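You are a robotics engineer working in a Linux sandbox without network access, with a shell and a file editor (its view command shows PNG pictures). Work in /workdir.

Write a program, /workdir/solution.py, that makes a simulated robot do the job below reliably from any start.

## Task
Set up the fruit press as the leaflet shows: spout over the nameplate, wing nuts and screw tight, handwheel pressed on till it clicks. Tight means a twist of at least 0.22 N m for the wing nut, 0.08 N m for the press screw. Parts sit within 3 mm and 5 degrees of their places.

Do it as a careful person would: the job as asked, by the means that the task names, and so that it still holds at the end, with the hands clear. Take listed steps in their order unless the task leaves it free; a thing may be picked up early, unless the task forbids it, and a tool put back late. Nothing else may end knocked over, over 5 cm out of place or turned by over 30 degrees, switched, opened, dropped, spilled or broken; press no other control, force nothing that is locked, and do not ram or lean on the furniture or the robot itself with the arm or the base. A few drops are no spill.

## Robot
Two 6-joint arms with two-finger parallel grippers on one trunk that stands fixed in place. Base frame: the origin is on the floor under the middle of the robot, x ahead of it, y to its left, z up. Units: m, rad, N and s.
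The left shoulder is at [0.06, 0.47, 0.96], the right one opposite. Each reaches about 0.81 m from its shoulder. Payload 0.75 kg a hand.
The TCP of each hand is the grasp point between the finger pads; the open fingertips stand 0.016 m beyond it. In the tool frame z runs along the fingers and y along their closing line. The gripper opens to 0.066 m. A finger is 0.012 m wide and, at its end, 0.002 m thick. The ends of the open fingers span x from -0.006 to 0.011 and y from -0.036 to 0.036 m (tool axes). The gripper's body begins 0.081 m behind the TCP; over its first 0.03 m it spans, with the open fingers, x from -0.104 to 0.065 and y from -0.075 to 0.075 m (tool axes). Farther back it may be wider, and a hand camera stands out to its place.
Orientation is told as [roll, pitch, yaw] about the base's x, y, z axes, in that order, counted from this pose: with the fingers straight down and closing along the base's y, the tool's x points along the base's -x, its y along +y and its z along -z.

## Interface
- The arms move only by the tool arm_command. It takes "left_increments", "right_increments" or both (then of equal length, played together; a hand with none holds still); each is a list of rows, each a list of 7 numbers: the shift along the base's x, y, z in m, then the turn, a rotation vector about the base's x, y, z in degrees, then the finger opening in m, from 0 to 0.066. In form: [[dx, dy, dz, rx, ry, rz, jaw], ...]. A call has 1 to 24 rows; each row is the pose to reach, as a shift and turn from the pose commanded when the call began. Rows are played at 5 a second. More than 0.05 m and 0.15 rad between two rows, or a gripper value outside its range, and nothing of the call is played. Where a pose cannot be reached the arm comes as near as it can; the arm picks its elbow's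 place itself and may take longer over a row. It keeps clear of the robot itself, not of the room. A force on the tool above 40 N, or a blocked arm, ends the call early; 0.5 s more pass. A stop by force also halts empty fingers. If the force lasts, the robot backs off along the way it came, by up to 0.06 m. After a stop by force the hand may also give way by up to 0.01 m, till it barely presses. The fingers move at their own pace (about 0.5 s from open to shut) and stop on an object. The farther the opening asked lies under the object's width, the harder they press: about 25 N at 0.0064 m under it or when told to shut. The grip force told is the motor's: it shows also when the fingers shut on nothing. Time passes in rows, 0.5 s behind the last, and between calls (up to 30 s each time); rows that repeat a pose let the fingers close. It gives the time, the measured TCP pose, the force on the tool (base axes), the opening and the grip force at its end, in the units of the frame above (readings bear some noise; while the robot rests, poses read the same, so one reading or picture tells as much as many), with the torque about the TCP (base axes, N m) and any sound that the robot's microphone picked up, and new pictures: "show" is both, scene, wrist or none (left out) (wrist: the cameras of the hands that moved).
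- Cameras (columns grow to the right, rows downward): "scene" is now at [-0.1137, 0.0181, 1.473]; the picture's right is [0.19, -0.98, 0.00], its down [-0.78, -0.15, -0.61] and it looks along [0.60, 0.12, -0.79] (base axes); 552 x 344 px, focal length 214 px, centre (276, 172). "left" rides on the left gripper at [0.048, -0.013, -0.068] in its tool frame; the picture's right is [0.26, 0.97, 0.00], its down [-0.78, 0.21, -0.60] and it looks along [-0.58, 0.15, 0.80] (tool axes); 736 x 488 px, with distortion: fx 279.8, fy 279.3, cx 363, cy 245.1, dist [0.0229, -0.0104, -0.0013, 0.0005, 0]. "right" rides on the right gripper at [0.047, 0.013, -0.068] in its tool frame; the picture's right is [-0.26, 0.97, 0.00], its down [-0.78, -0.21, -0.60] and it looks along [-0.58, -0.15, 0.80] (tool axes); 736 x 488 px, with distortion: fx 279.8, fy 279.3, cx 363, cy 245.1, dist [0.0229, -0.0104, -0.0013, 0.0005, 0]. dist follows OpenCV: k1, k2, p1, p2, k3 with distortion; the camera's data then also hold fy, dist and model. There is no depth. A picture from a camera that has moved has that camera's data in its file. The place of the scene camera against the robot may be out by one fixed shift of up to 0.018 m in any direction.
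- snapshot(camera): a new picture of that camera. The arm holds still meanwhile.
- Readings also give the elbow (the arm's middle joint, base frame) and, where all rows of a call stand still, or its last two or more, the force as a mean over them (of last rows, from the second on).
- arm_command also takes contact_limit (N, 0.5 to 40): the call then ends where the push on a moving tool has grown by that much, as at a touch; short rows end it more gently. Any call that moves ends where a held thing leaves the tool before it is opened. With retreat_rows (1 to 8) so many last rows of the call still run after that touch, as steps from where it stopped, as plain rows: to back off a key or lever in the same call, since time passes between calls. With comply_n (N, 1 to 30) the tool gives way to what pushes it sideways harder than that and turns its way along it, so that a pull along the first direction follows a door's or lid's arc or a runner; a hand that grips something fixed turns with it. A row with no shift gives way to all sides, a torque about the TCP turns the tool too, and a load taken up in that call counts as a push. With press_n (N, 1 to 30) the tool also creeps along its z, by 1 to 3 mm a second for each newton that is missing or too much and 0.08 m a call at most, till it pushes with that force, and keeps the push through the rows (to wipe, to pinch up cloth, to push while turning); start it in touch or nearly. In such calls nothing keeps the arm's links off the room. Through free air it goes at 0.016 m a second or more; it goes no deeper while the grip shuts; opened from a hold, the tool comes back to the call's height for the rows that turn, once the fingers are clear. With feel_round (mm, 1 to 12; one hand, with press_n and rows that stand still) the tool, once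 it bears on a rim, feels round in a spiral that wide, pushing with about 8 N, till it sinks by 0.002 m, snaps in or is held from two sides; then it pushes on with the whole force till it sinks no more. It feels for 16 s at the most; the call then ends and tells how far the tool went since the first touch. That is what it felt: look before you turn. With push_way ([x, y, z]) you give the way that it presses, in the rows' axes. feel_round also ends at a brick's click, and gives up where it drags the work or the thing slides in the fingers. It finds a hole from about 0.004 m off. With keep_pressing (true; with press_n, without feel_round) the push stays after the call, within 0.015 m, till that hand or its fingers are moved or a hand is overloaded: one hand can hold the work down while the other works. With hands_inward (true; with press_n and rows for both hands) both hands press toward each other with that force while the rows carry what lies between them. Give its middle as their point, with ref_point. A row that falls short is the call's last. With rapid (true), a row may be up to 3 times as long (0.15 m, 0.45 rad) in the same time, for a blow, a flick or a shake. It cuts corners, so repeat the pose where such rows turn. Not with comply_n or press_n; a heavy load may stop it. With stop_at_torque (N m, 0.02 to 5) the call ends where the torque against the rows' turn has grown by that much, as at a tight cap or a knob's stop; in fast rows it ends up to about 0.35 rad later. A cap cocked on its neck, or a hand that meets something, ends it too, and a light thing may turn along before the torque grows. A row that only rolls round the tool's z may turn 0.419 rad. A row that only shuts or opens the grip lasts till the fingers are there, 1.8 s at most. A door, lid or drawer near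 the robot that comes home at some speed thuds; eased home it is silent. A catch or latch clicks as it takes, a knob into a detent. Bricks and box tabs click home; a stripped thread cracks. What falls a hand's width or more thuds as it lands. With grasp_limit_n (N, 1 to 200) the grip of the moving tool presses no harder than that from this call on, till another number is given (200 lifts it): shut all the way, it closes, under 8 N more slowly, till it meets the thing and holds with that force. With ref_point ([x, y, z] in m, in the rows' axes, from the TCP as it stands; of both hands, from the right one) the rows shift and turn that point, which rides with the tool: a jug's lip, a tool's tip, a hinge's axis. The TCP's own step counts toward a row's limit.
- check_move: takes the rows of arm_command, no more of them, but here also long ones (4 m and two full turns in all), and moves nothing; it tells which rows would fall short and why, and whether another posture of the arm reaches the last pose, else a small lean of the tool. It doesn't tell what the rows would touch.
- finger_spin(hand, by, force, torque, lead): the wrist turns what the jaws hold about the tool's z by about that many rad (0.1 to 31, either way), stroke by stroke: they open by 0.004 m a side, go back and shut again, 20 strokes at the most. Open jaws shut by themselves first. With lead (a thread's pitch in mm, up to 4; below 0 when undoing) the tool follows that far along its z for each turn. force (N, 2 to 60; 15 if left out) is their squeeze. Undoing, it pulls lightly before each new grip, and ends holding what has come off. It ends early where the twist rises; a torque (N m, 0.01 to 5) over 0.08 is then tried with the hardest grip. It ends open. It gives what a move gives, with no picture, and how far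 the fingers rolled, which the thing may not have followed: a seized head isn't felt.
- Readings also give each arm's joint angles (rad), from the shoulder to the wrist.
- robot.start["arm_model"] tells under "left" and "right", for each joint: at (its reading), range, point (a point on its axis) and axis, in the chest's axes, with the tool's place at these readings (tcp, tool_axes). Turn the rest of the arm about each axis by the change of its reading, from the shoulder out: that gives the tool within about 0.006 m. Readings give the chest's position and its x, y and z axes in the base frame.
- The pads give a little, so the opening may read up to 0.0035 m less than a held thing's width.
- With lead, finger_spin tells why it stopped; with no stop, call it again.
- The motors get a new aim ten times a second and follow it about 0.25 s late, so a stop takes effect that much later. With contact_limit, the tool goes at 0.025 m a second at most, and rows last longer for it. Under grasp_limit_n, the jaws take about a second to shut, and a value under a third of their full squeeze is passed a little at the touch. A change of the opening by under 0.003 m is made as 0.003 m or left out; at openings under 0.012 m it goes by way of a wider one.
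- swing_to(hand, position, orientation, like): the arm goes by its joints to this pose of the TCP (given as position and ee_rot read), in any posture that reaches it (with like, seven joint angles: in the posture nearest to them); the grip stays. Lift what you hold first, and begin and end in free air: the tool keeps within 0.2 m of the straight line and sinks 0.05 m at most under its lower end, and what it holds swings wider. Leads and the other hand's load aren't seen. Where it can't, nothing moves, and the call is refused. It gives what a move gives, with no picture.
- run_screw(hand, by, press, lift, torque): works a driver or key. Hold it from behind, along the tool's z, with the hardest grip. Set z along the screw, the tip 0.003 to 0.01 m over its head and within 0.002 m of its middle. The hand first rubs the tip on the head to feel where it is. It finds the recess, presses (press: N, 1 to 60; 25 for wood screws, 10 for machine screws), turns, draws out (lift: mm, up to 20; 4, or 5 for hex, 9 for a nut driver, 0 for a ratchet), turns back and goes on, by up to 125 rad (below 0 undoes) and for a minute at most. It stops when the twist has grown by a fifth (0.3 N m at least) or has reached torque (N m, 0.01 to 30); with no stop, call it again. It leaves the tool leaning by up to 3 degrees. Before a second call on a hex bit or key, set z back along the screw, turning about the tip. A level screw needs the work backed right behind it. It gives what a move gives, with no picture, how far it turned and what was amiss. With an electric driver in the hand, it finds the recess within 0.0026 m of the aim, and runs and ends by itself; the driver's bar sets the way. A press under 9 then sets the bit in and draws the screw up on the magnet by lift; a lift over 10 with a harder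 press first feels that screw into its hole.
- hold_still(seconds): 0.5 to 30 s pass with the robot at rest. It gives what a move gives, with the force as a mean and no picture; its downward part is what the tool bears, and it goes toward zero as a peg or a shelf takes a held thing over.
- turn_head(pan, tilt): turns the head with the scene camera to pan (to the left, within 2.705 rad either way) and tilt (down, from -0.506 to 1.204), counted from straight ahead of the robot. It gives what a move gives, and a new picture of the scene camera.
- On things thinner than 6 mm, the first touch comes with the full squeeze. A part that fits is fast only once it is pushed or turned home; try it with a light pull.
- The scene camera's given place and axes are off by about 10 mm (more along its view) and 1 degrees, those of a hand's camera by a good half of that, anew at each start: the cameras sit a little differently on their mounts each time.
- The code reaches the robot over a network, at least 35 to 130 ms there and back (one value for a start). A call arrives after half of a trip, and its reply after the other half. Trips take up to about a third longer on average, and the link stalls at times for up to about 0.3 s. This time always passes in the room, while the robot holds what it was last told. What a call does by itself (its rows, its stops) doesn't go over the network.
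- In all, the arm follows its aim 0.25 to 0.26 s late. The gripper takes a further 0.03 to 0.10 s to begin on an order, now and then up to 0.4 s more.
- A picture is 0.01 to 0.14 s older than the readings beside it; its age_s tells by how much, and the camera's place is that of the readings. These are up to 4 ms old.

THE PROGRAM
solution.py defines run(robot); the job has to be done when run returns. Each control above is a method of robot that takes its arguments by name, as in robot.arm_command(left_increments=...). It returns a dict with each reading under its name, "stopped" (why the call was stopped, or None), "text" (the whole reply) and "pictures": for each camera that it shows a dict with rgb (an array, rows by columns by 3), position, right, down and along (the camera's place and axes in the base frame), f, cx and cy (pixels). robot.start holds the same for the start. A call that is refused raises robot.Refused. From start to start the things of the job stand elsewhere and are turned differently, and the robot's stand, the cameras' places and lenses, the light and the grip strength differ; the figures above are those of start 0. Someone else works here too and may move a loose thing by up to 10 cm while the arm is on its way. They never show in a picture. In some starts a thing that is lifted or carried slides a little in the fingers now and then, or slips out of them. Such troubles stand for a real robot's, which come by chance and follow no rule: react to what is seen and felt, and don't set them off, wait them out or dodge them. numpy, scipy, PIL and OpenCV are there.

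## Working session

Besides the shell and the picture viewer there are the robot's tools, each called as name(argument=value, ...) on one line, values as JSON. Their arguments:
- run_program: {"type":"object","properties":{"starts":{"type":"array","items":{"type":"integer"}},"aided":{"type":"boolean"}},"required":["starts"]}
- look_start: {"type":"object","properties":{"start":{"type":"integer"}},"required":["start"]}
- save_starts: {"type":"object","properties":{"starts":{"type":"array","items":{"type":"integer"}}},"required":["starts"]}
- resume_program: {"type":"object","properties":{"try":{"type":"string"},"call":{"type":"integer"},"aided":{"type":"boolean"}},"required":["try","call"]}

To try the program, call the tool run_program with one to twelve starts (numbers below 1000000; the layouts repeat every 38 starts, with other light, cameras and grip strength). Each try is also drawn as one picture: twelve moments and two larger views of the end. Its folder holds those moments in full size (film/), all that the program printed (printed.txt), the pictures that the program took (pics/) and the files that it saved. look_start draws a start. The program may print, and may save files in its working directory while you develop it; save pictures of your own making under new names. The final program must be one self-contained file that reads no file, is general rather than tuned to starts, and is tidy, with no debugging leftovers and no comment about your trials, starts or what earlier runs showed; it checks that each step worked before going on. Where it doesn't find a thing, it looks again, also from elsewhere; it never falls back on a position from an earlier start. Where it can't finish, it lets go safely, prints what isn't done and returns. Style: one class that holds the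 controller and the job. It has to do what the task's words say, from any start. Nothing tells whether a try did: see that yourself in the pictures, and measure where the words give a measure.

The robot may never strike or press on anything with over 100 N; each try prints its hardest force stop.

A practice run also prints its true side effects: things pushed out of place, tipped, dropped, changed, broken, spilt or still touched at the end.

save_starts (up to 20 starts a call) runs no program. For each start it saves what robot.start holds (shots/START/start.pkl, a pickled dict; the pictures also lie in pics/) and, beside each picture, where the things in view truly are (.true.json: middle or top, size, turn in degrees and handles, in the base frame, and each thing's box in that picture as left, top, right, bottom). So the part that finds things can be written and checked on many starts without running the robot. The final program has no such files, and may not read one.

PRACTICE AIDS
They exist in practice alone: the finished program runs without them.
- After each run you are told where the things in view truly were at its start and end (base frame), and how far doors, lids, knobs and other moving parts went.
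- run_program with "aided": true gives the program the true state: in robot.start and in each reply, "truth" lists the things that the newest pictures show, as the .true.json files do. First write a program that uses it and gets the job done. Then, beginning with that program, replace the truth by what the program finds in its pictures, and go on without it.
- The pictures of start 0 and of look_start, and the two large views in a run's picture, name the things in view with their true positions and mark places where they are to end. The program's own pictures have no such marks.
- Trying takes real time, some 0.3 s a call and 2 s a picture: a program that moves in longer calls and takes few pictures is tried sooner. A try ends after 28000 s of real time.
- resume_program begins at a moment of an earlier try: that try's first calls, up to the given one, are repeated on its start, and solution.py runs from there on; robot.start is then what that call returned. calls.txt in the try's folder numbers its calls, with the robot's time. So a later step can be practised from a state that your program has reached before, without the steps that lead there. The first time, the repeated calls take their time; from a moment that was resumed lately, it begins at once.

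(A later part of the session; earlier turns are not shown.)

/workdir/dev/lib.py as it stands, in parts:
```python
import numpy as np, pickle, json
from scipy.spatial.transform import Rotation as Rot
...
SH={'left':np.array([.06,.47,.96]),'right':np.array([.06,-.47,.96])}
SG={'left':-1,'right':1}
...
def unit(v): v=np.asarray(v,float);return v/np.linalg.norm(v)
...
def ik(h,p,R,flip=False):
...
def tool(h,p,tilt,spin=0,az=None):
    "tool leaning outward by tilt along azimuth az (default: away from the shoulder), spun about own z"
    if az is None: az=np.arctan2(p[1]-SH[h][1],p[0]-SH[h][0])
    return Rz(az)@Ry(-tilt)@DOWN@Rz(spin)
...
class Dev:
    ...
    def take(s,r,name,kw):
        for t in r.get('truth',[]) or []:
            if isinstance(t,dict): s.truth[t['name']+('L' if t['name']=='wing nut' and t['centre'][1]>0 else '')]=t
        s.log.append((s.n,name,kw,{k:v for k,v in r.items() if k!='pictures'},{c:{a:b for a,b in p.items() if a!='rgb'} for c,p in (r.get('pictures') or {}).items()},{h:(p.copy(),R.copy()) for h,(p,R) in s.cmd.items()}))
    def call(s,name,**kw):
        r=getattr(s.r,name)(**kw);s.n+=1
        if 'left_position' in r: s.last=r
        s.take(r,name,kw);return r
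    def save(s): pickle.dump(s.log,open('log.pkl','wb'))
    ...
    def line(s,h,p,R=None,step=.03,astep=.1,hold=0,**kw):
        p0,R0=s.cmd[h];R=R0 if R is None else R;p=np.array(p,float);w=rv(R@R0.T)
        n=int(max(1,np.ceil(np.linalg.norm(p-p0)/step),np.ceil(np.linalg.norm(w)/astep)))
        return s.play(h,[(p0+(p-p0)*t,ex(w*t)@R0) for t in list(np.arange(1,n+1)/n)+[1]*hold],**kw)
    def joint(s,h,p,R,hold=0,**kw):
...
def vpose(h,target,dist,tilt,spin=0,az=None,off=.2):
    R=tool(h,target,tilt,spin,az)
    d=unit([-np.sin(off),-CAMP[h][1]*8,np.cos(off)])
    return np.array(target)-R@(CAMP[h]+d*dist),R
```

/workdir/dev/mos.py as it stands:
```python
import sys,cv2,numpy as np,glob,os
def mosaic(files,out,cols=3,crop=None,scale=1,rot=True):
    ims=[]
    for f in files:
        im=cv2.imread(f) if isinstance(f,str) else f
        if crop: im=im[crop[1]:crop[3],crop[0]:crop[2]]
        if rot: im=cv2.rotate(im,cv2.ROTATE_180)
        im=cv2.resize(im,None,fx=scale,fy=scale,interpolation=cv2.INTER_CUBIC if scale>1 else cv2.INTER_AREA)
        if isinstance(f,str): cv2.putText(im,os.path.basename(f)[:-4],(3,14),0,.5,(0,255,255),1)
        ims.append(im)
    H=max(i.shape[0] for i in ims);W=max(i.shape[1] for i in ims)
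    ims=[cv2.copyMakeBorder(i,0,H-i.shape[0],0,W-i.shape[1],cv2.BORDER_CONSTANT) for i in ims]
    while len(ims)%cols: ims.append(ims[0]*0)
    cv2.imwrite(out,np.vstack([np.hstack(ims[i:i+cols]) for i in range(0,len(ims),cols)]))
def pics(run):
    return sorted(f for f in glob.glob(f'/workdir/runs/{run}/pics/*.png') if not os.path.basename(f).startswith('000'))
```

View /workdir/dev/v.png

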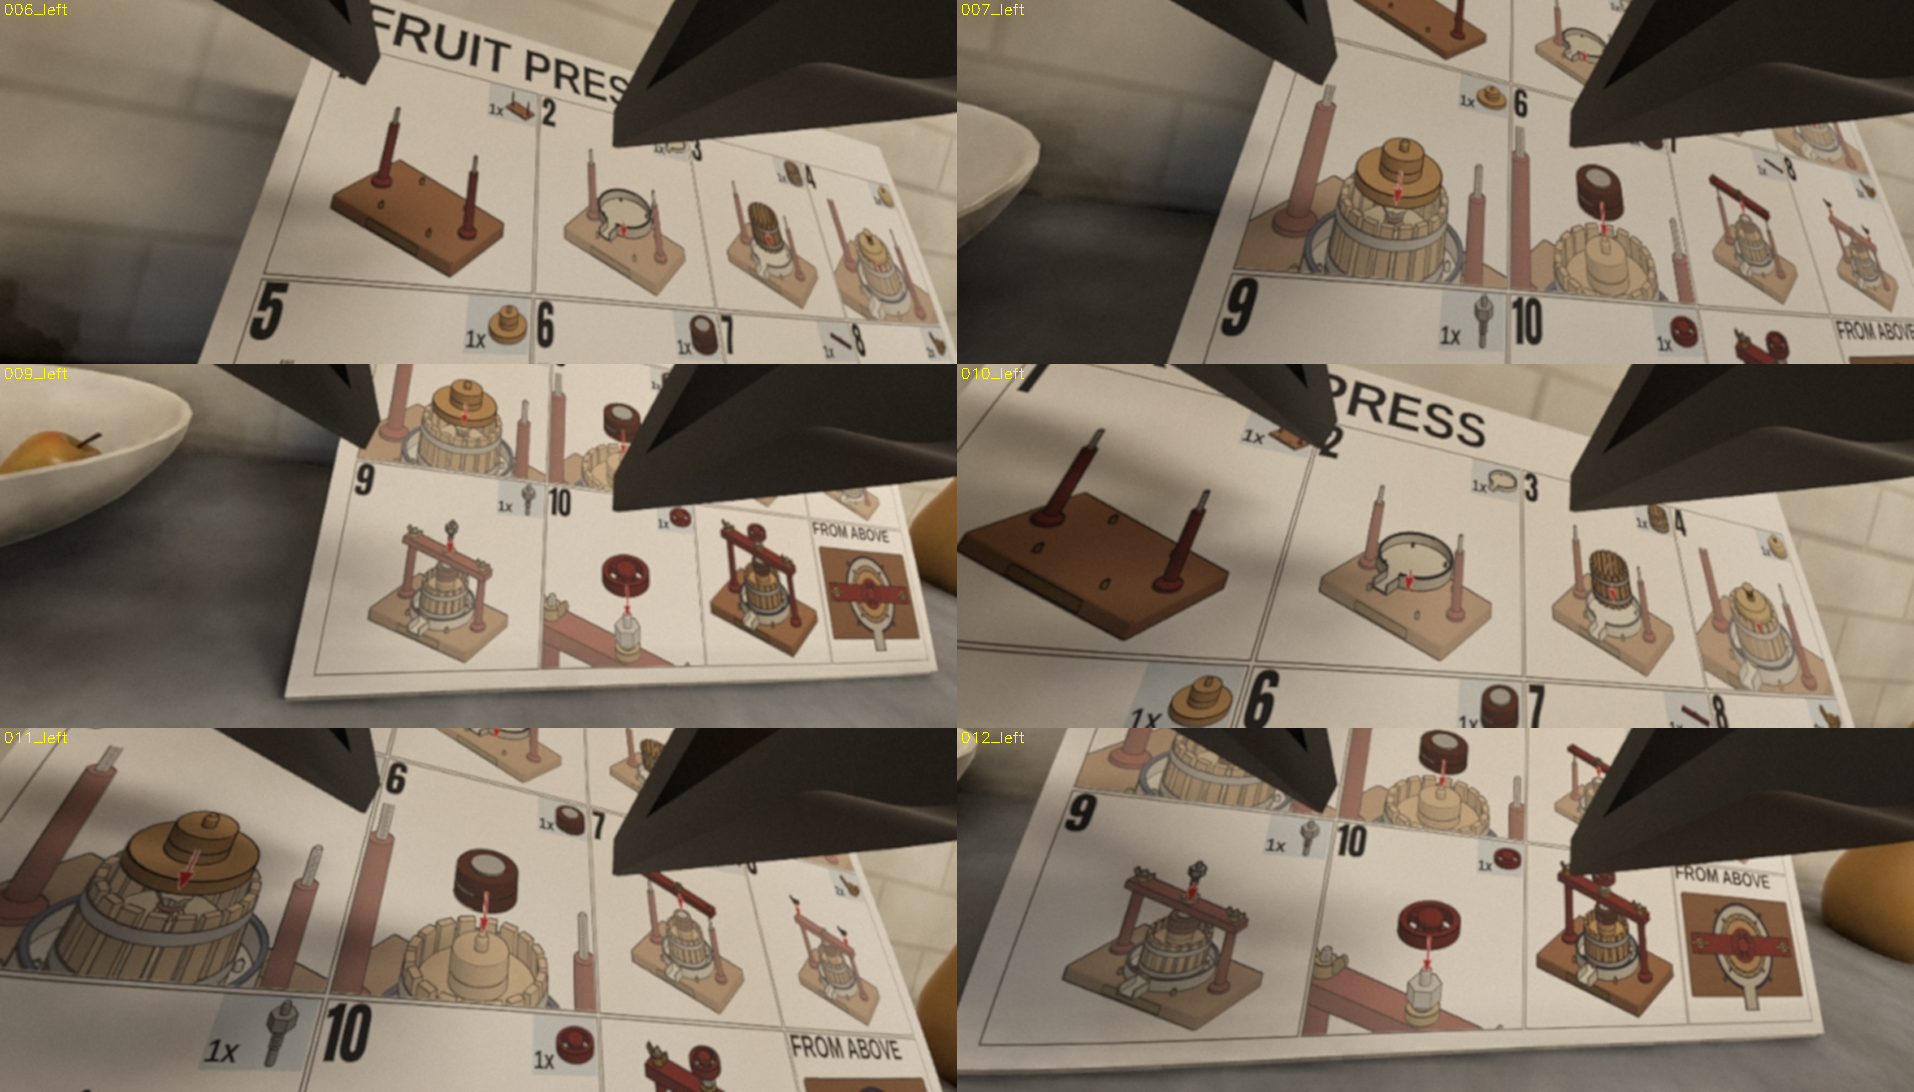

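View /workdir/dev/v2.png

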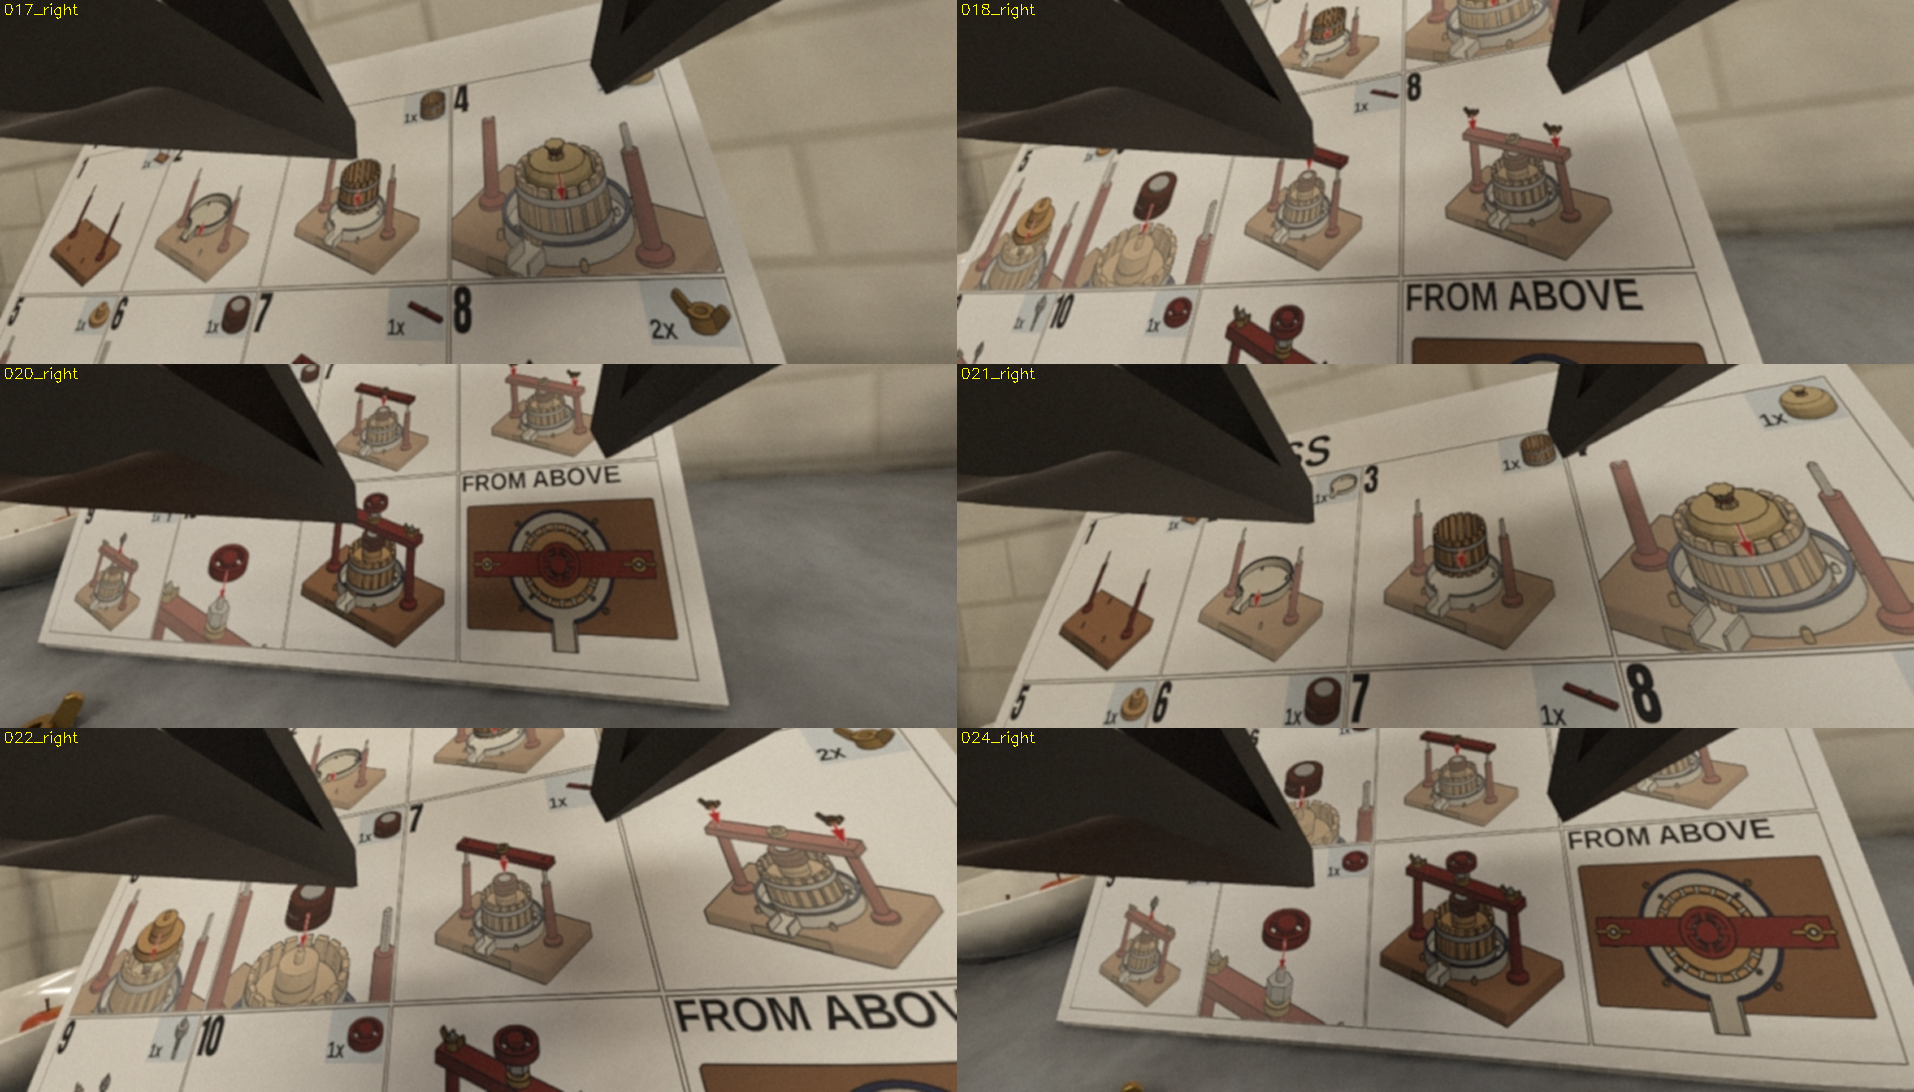

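```bash
cd /workdir; python3 - <<'E'
import sys,json;sys.path.insert(0,'/workdir/dev')
from mos import *
N=json.load(open('/workdir/runs/006_start8/notes.json'));P=pics('006_start8');print(len(N),len(P))
F=lambda s:[p for p,(n,h,k) in zip(P,N) if s(k)]
mosaic(F(lambda k:k in('juice pan','pressing plate','thrust block','slatted basket','apple pulp bag','press beam')),'/workdir/dev/v.png',4,(190,0,540,260),1.4)
mosaic(F(lambda k:k in('wing nutL','handwheel','screw holder','wing nut','press screw')),'/workdir/dev/v2.png',3,(260,20,480,200),2.5)
mosaic(F(lambda k:k in('base','post')),'/workdir/dev/v3.png',3,(100,0,640,340),1.2)
E
```

```text
38 38
```

View /workdir/dev/v.png

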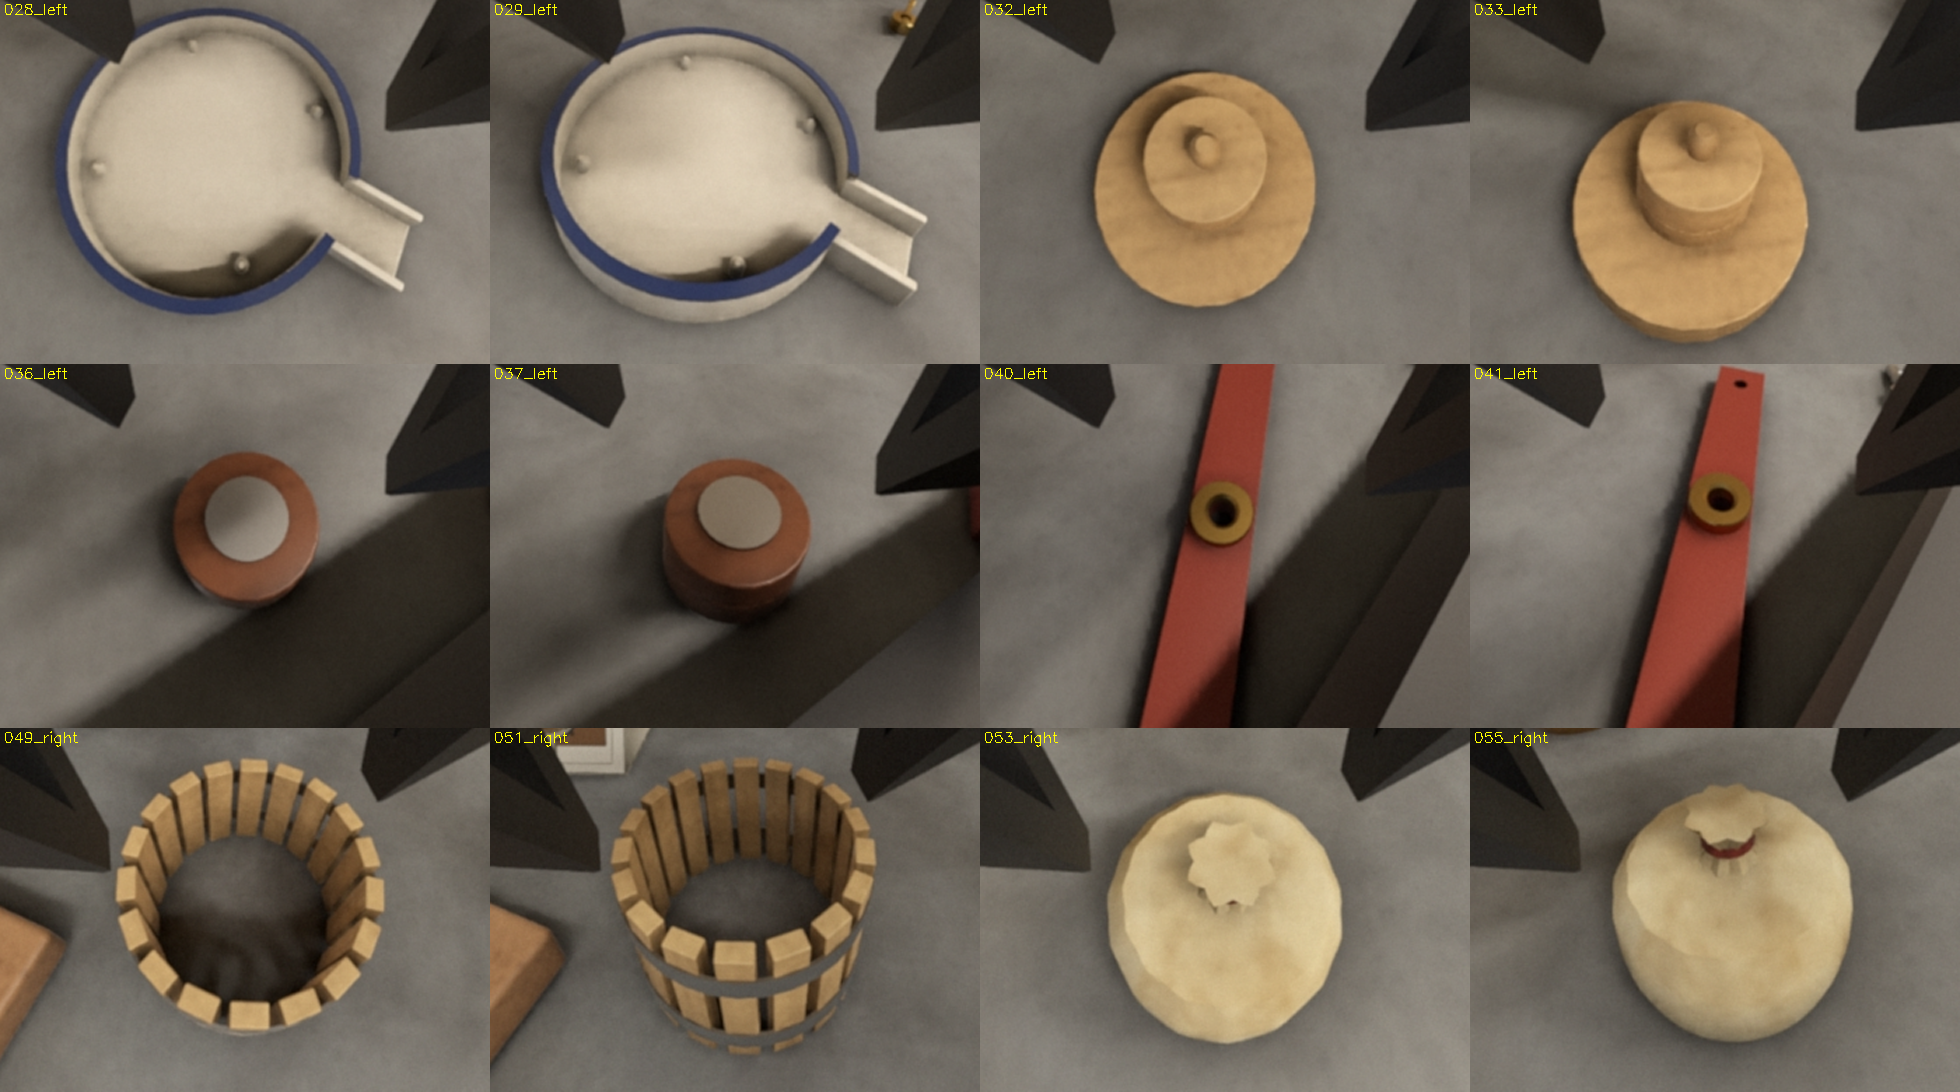

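View /workdir/dev/v2.png

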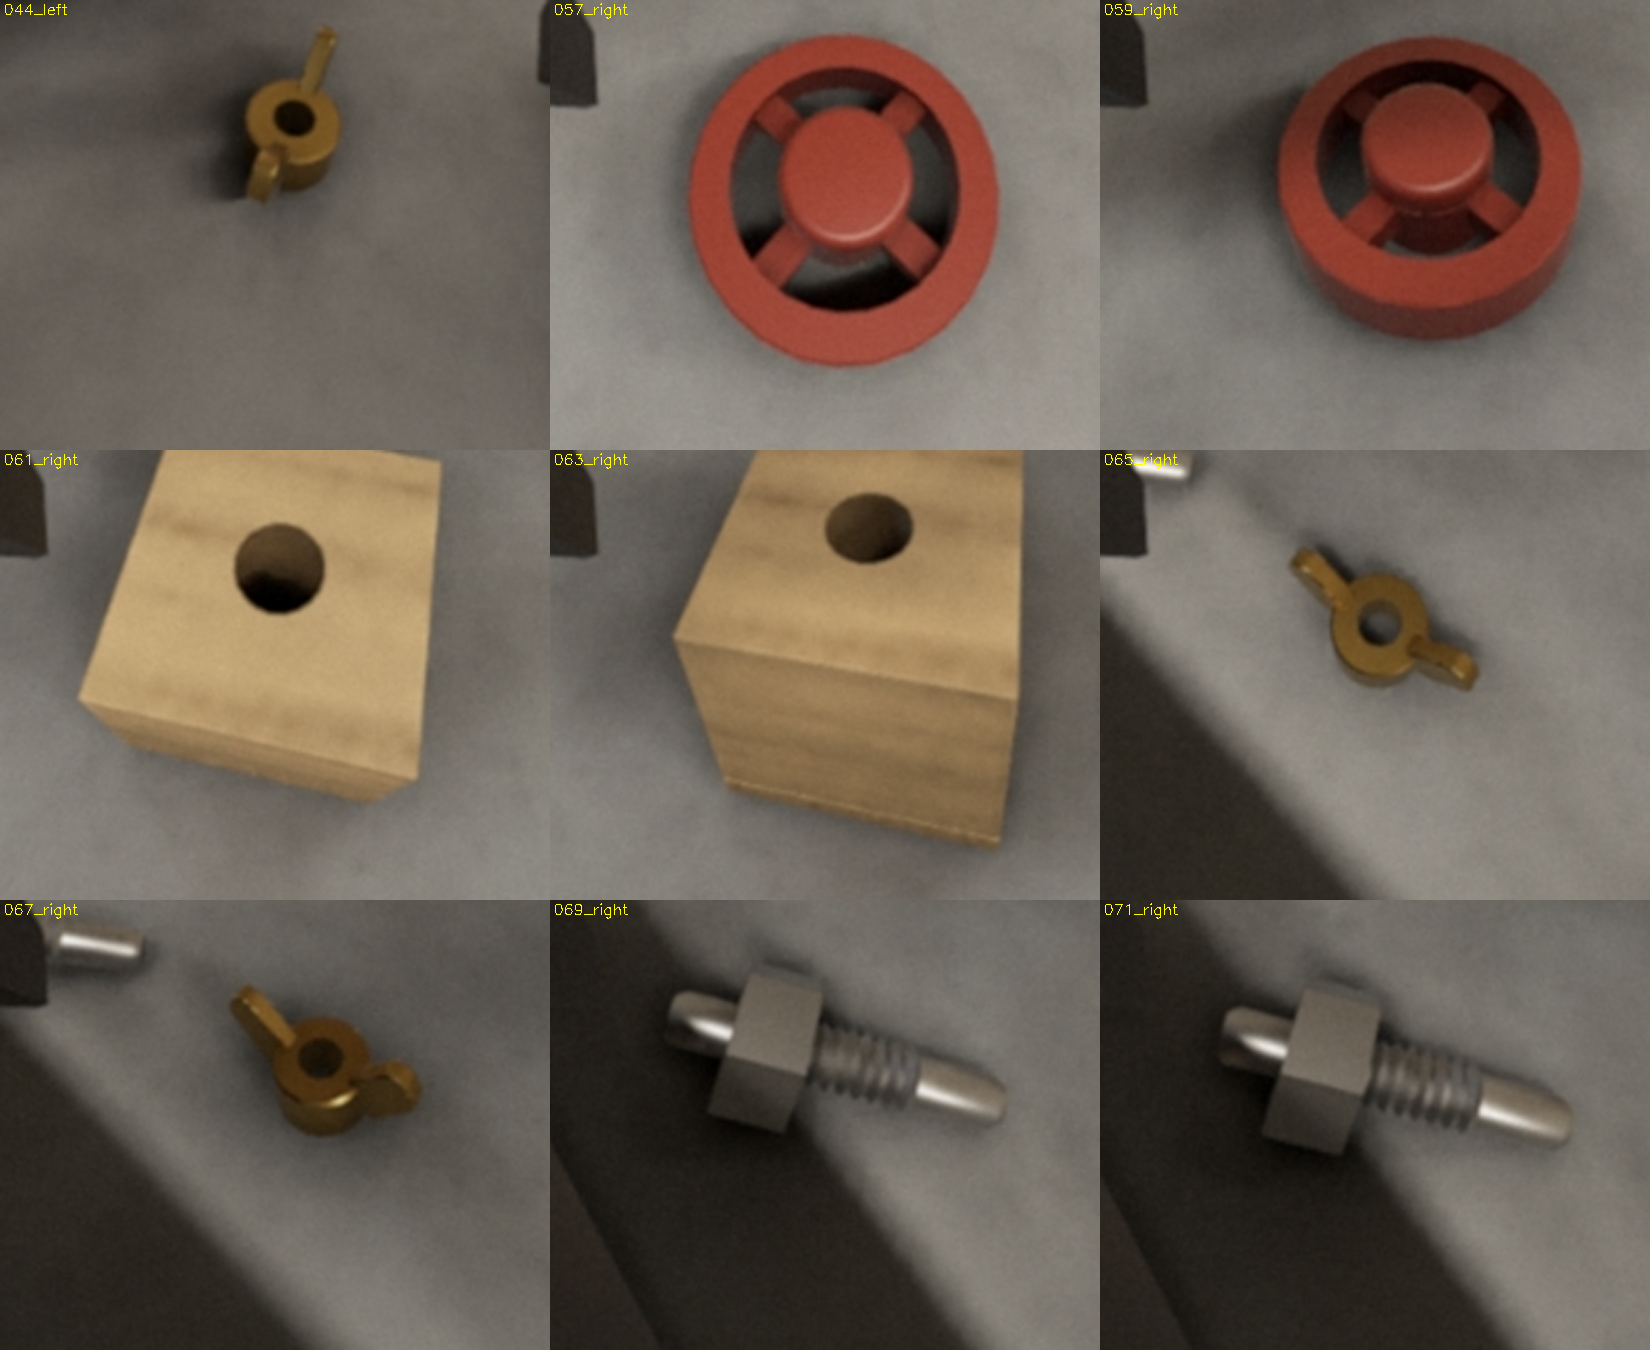

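View /workdir/dev/v3.png

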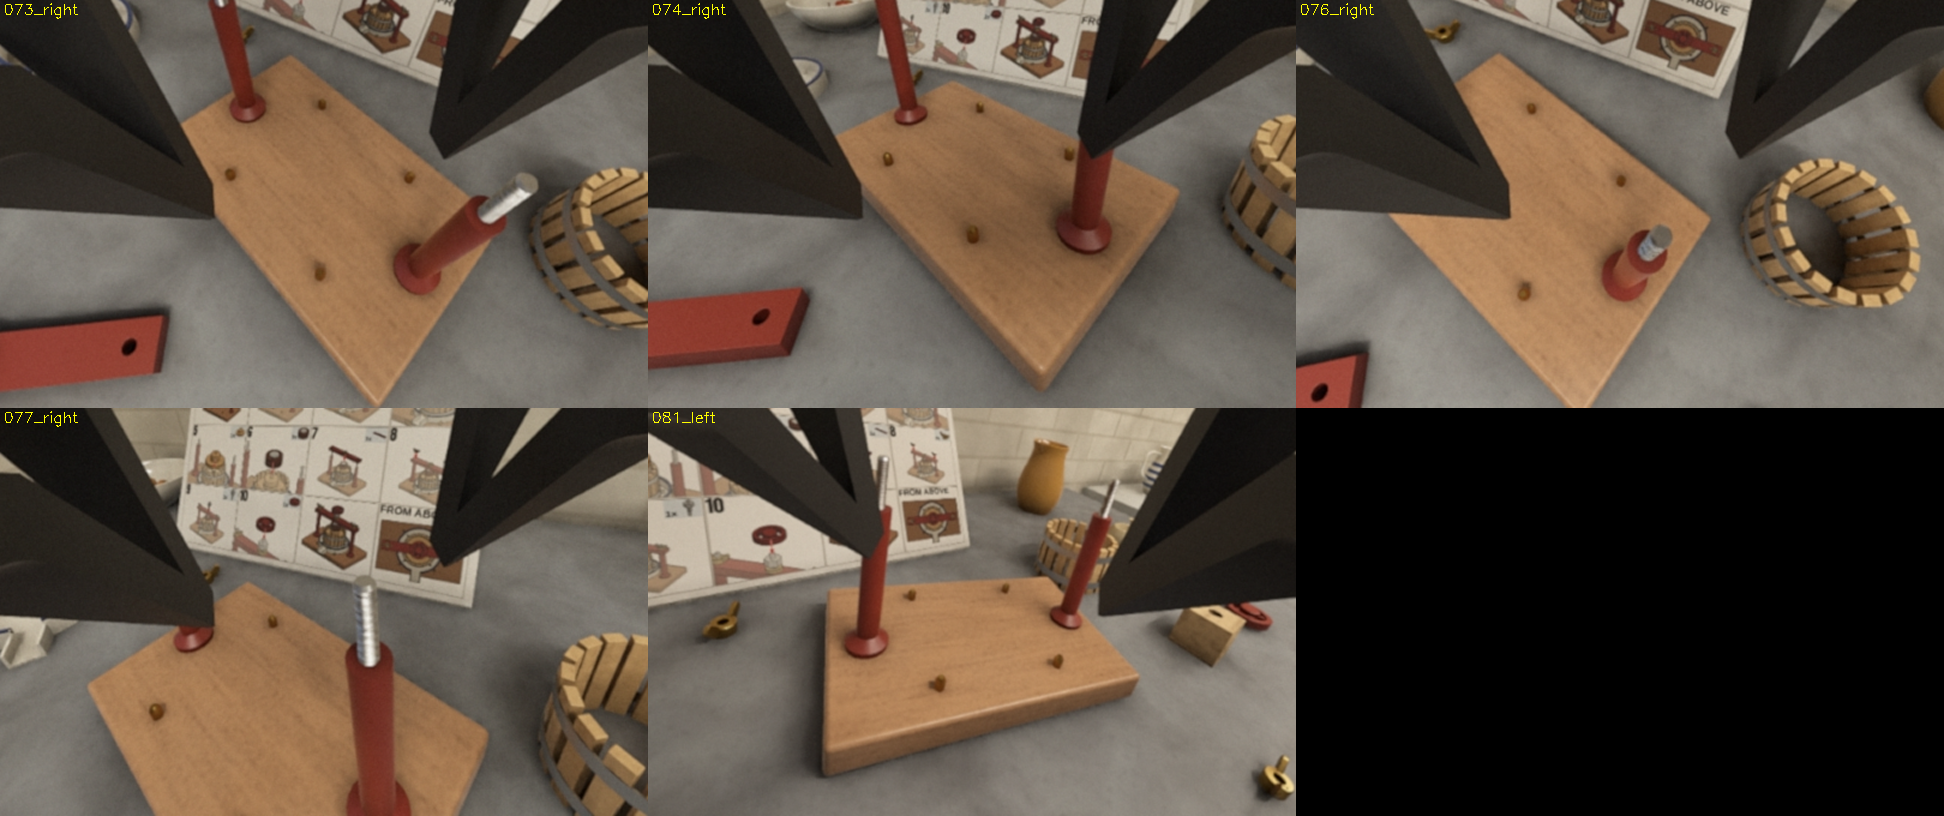

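```bash
cd /workdir; python3 - <<'E'
s=open('dev/lib.py').read()
s=s.replace("import numpy as np, pickle, json","import numpy as np, pickle, json, cv2, time")
s=s.replace("        s.log.append(","        for c,p in (r.get('pictures') or {}).items(): cv2.imwrite(f'im{s.n:03d}_{c}.png',p['rgb'][:,:,::-1])\n        s.log.append(")
s+='''
def up(d,h,z=1.05):
    p,R=d.cmd[h]
    for k in np.arange(0,1,.1):
        q=p+k*.3*unit(np.r_[SH[h][:2]-p[:2],0]); q[2]=max(p[2],z)
        if ik(h,q,R) is not None: return d.line(h,q)
def park(d,h):
    up(d,h); p=np.array([.3,.5*-SG[h],1.08]); d.joint(h,p,tool(h,p,0.2))
'''
open('dev/lib.py','w').write(s)
E
cat > solution.py <<'E'
import sys; sys.path.insert(0,'/workdir/dev')
from lib import *
def run(robot):
    t0=time.time()
    d=Dev(robot); T=dict(d.truth); rng=np.random.default_rng(1)
    park(d,'right'); park(d,'left')
    c=np.array(T['press base']['centre']);c[2]=.79
    for h in ('right','left'):
        k=0
        while k<22:
            p,R=vpose(h,c+rng.uniform(-.03,.03,3),rng.uniform(.24,.4),rng.uniform(-.1,.7),rng.uniform(-1.8,1.8),SG[h]*.9+rng.uniform(-.5,.5),rng.uniform(.1,.4))
            if p[2]<1.0 or ik(h,p,R) is None: continue
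            d.joint(h,p,R,hold=2,show='wrist');k+=1
        park(d,h)
    d.save();print('time',time.time()-t0)
    # slide the base by a post
    a=np.radians(T['press base']['yaw']);e=np.array([np.cos(a),np.sin(a),0])
    h='right';p=c+e*.1;p[2]=.85
    R=tool(h,p,.7)
    d.joint(h,p-R[:,2]*.12,R);d.line(h,p,hold=2,show='both');d.line(h,p,jaw=0,hold=3,show='both')
    print(d.last['right_gripper_width'],d.last['right_force'])
    d.line(h,p+[.1,0,0],step=.01,hold=2,show='both');print(d.last['right_position'],d.last['right_force'])
    d.line(h,p+[.1,0,0],jaw=.066,hold=3);d.line(h,p+[.1,0,0]-R[:,2]*.1)
    park(d,h);d.call('snapshot',camera='scene')
    d.save();print('time',time.time()-t0)
E
```

```text
(no output)
```

run_program(starts=[18], aided=true)

```text
start 18: the program ran to its end; ended at 180 s after 61 calls; force stops 0; side effects: none; picture: runs/007_start18/film.png
truly, at the start (base frame, m): press base middle [0.426, -0.032, 0.833], turned -95.0 degrees; juice pan middle [0.551, 0.318, 0.752], turned 83.0 degrees; slatted basket middle [0.321, -0.402, 0.775], turned 116.0 degrees; apple pulp bag middle [0.491, -0.27, 0.77], turned -98.0 degrees; pressing plate middle [0.364, 0.401, 0.763], turned -83.0 degrees; thrust block middle [0.279, 0.267, 0.753], turned 10.0 degrees; press beam middle [0.28, -0.022, 0.752], turned -94.0 degrees; wing nut middle [0.431, 0.173, 0.75], turned -161.0 degrees; wing nut middle [0.335, 0.144, 0.75], turned -70.0 degrees; press screw middle [0.549, -0.436, 0.751], turned 102.0 degrees; handwheel middle [0.313, -0.225, 0.75], turned -46.0 degrees; screw holder middle [0.396, -0.275, 0.765], turned -90.0 degrees; fruit press leaflet middle [0.707, -0.029, 0.873], turned -91.0 degrees
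truly, at the end (base frame, m): press base middle [0.465, -0.041, 0.833], turned -79.0 degrees; juice pan middle [0.551, 0.318, 0.752], turned 83.0 degrees; slatted basket middle [0.321, -0.402, 0.775], turned 116.0 degrees; apple pulp bag middle [0.491, -0.27, 0.77], turned -98.0 degrees; pressing plate middle [0.364, 0.401, 0.763], turned -83.0 degrees; thrust block middle [0.279, 0.267, 0.753], turned 10.0 degrees; press beam middle [0.28, -0.022, 0.752], turned -94.0 degrees; wing nut middle [0.335, 0.144, 0.75], turned -70.0 degrees; press screw middle [0.549, -0.436, 0.751], turned 102.0 degrees; handwheel middle [0.313, -0.225, 0.75], turned -46.0 degrees; screw holder middle [0.396, -0.275, 0.765], turned -90.0 degrees
time 130.04747223854065
0.0178 [-5.8, -5.5, 3.2]
[0.4977, -0.1257, 0.8382] [-8.0, -1.6, 0.2]
time 145.4704840183258
```

```bash
cd /workdir; ls runs/007_start18/*.png | tail -9; python3 - <<'E'
import sys,json;sys.path.insert(0,'/workdir/dev')
from mos import *
P=sorted(glob.glob('/workdir/runs/007_start18/im*.png'))[-7:-1]
mosaic([p for p in P if 'right' in p]+[cv2.rotate(cv2.resize(cv2.imread(p)[80:300,140:470],(736,488),interpolation=cv2.INTER_CUBIC),cv2.ROTATE_180) for p in P if 'scene' in p],'/workdir/dev/v.png',3,None,.8)
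E
```

```text
runs/007_start18/im049_left.png
runs/007_start18/im050_left.png
runs/007_start18/im054_right.png
runs/007_start18/im054_scene.png
runs/007_start18/im055_right.png
runs/007_start18/im055_scene.png
runs/007_start18/im056_right.png
runs/007_start18/im056_scene.png
runs/007_start18/im061_scene.png
```

View /workdir/dev/v.png

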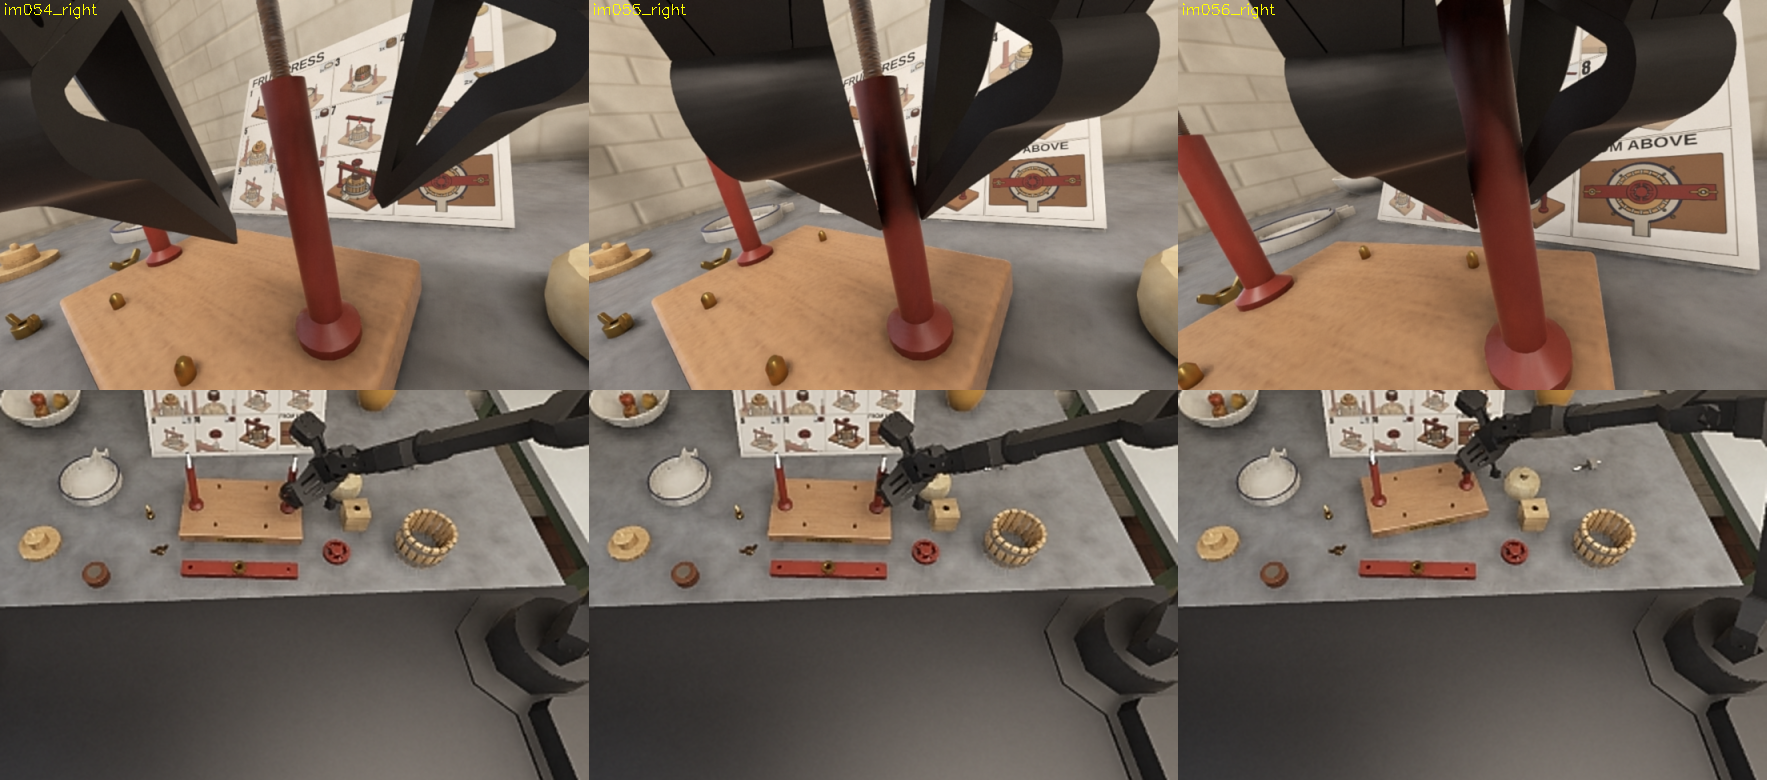

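```bash
cd /workdir; python3 - <<'E'
import sys,json,pickle;sys.path.insert(0,'/workdir/dev')
from mos import *
ims=[]
for s in list(range(2,40,2))+[19]:
    st=pickle.load(open(f'/workdir/shots/{s}/start.pkl','rb'));im=st['pictures']['right']['rgb'][::-1,::-1,::-1].copy()
    cv2.putText(im,str(s),(10,40),0,1.2,(0,255,255),2);ims.append(im)
mosaic(ims,'/workdir/dev/v.png',5,None,.52,False)
E
```

```text
(no output)
```

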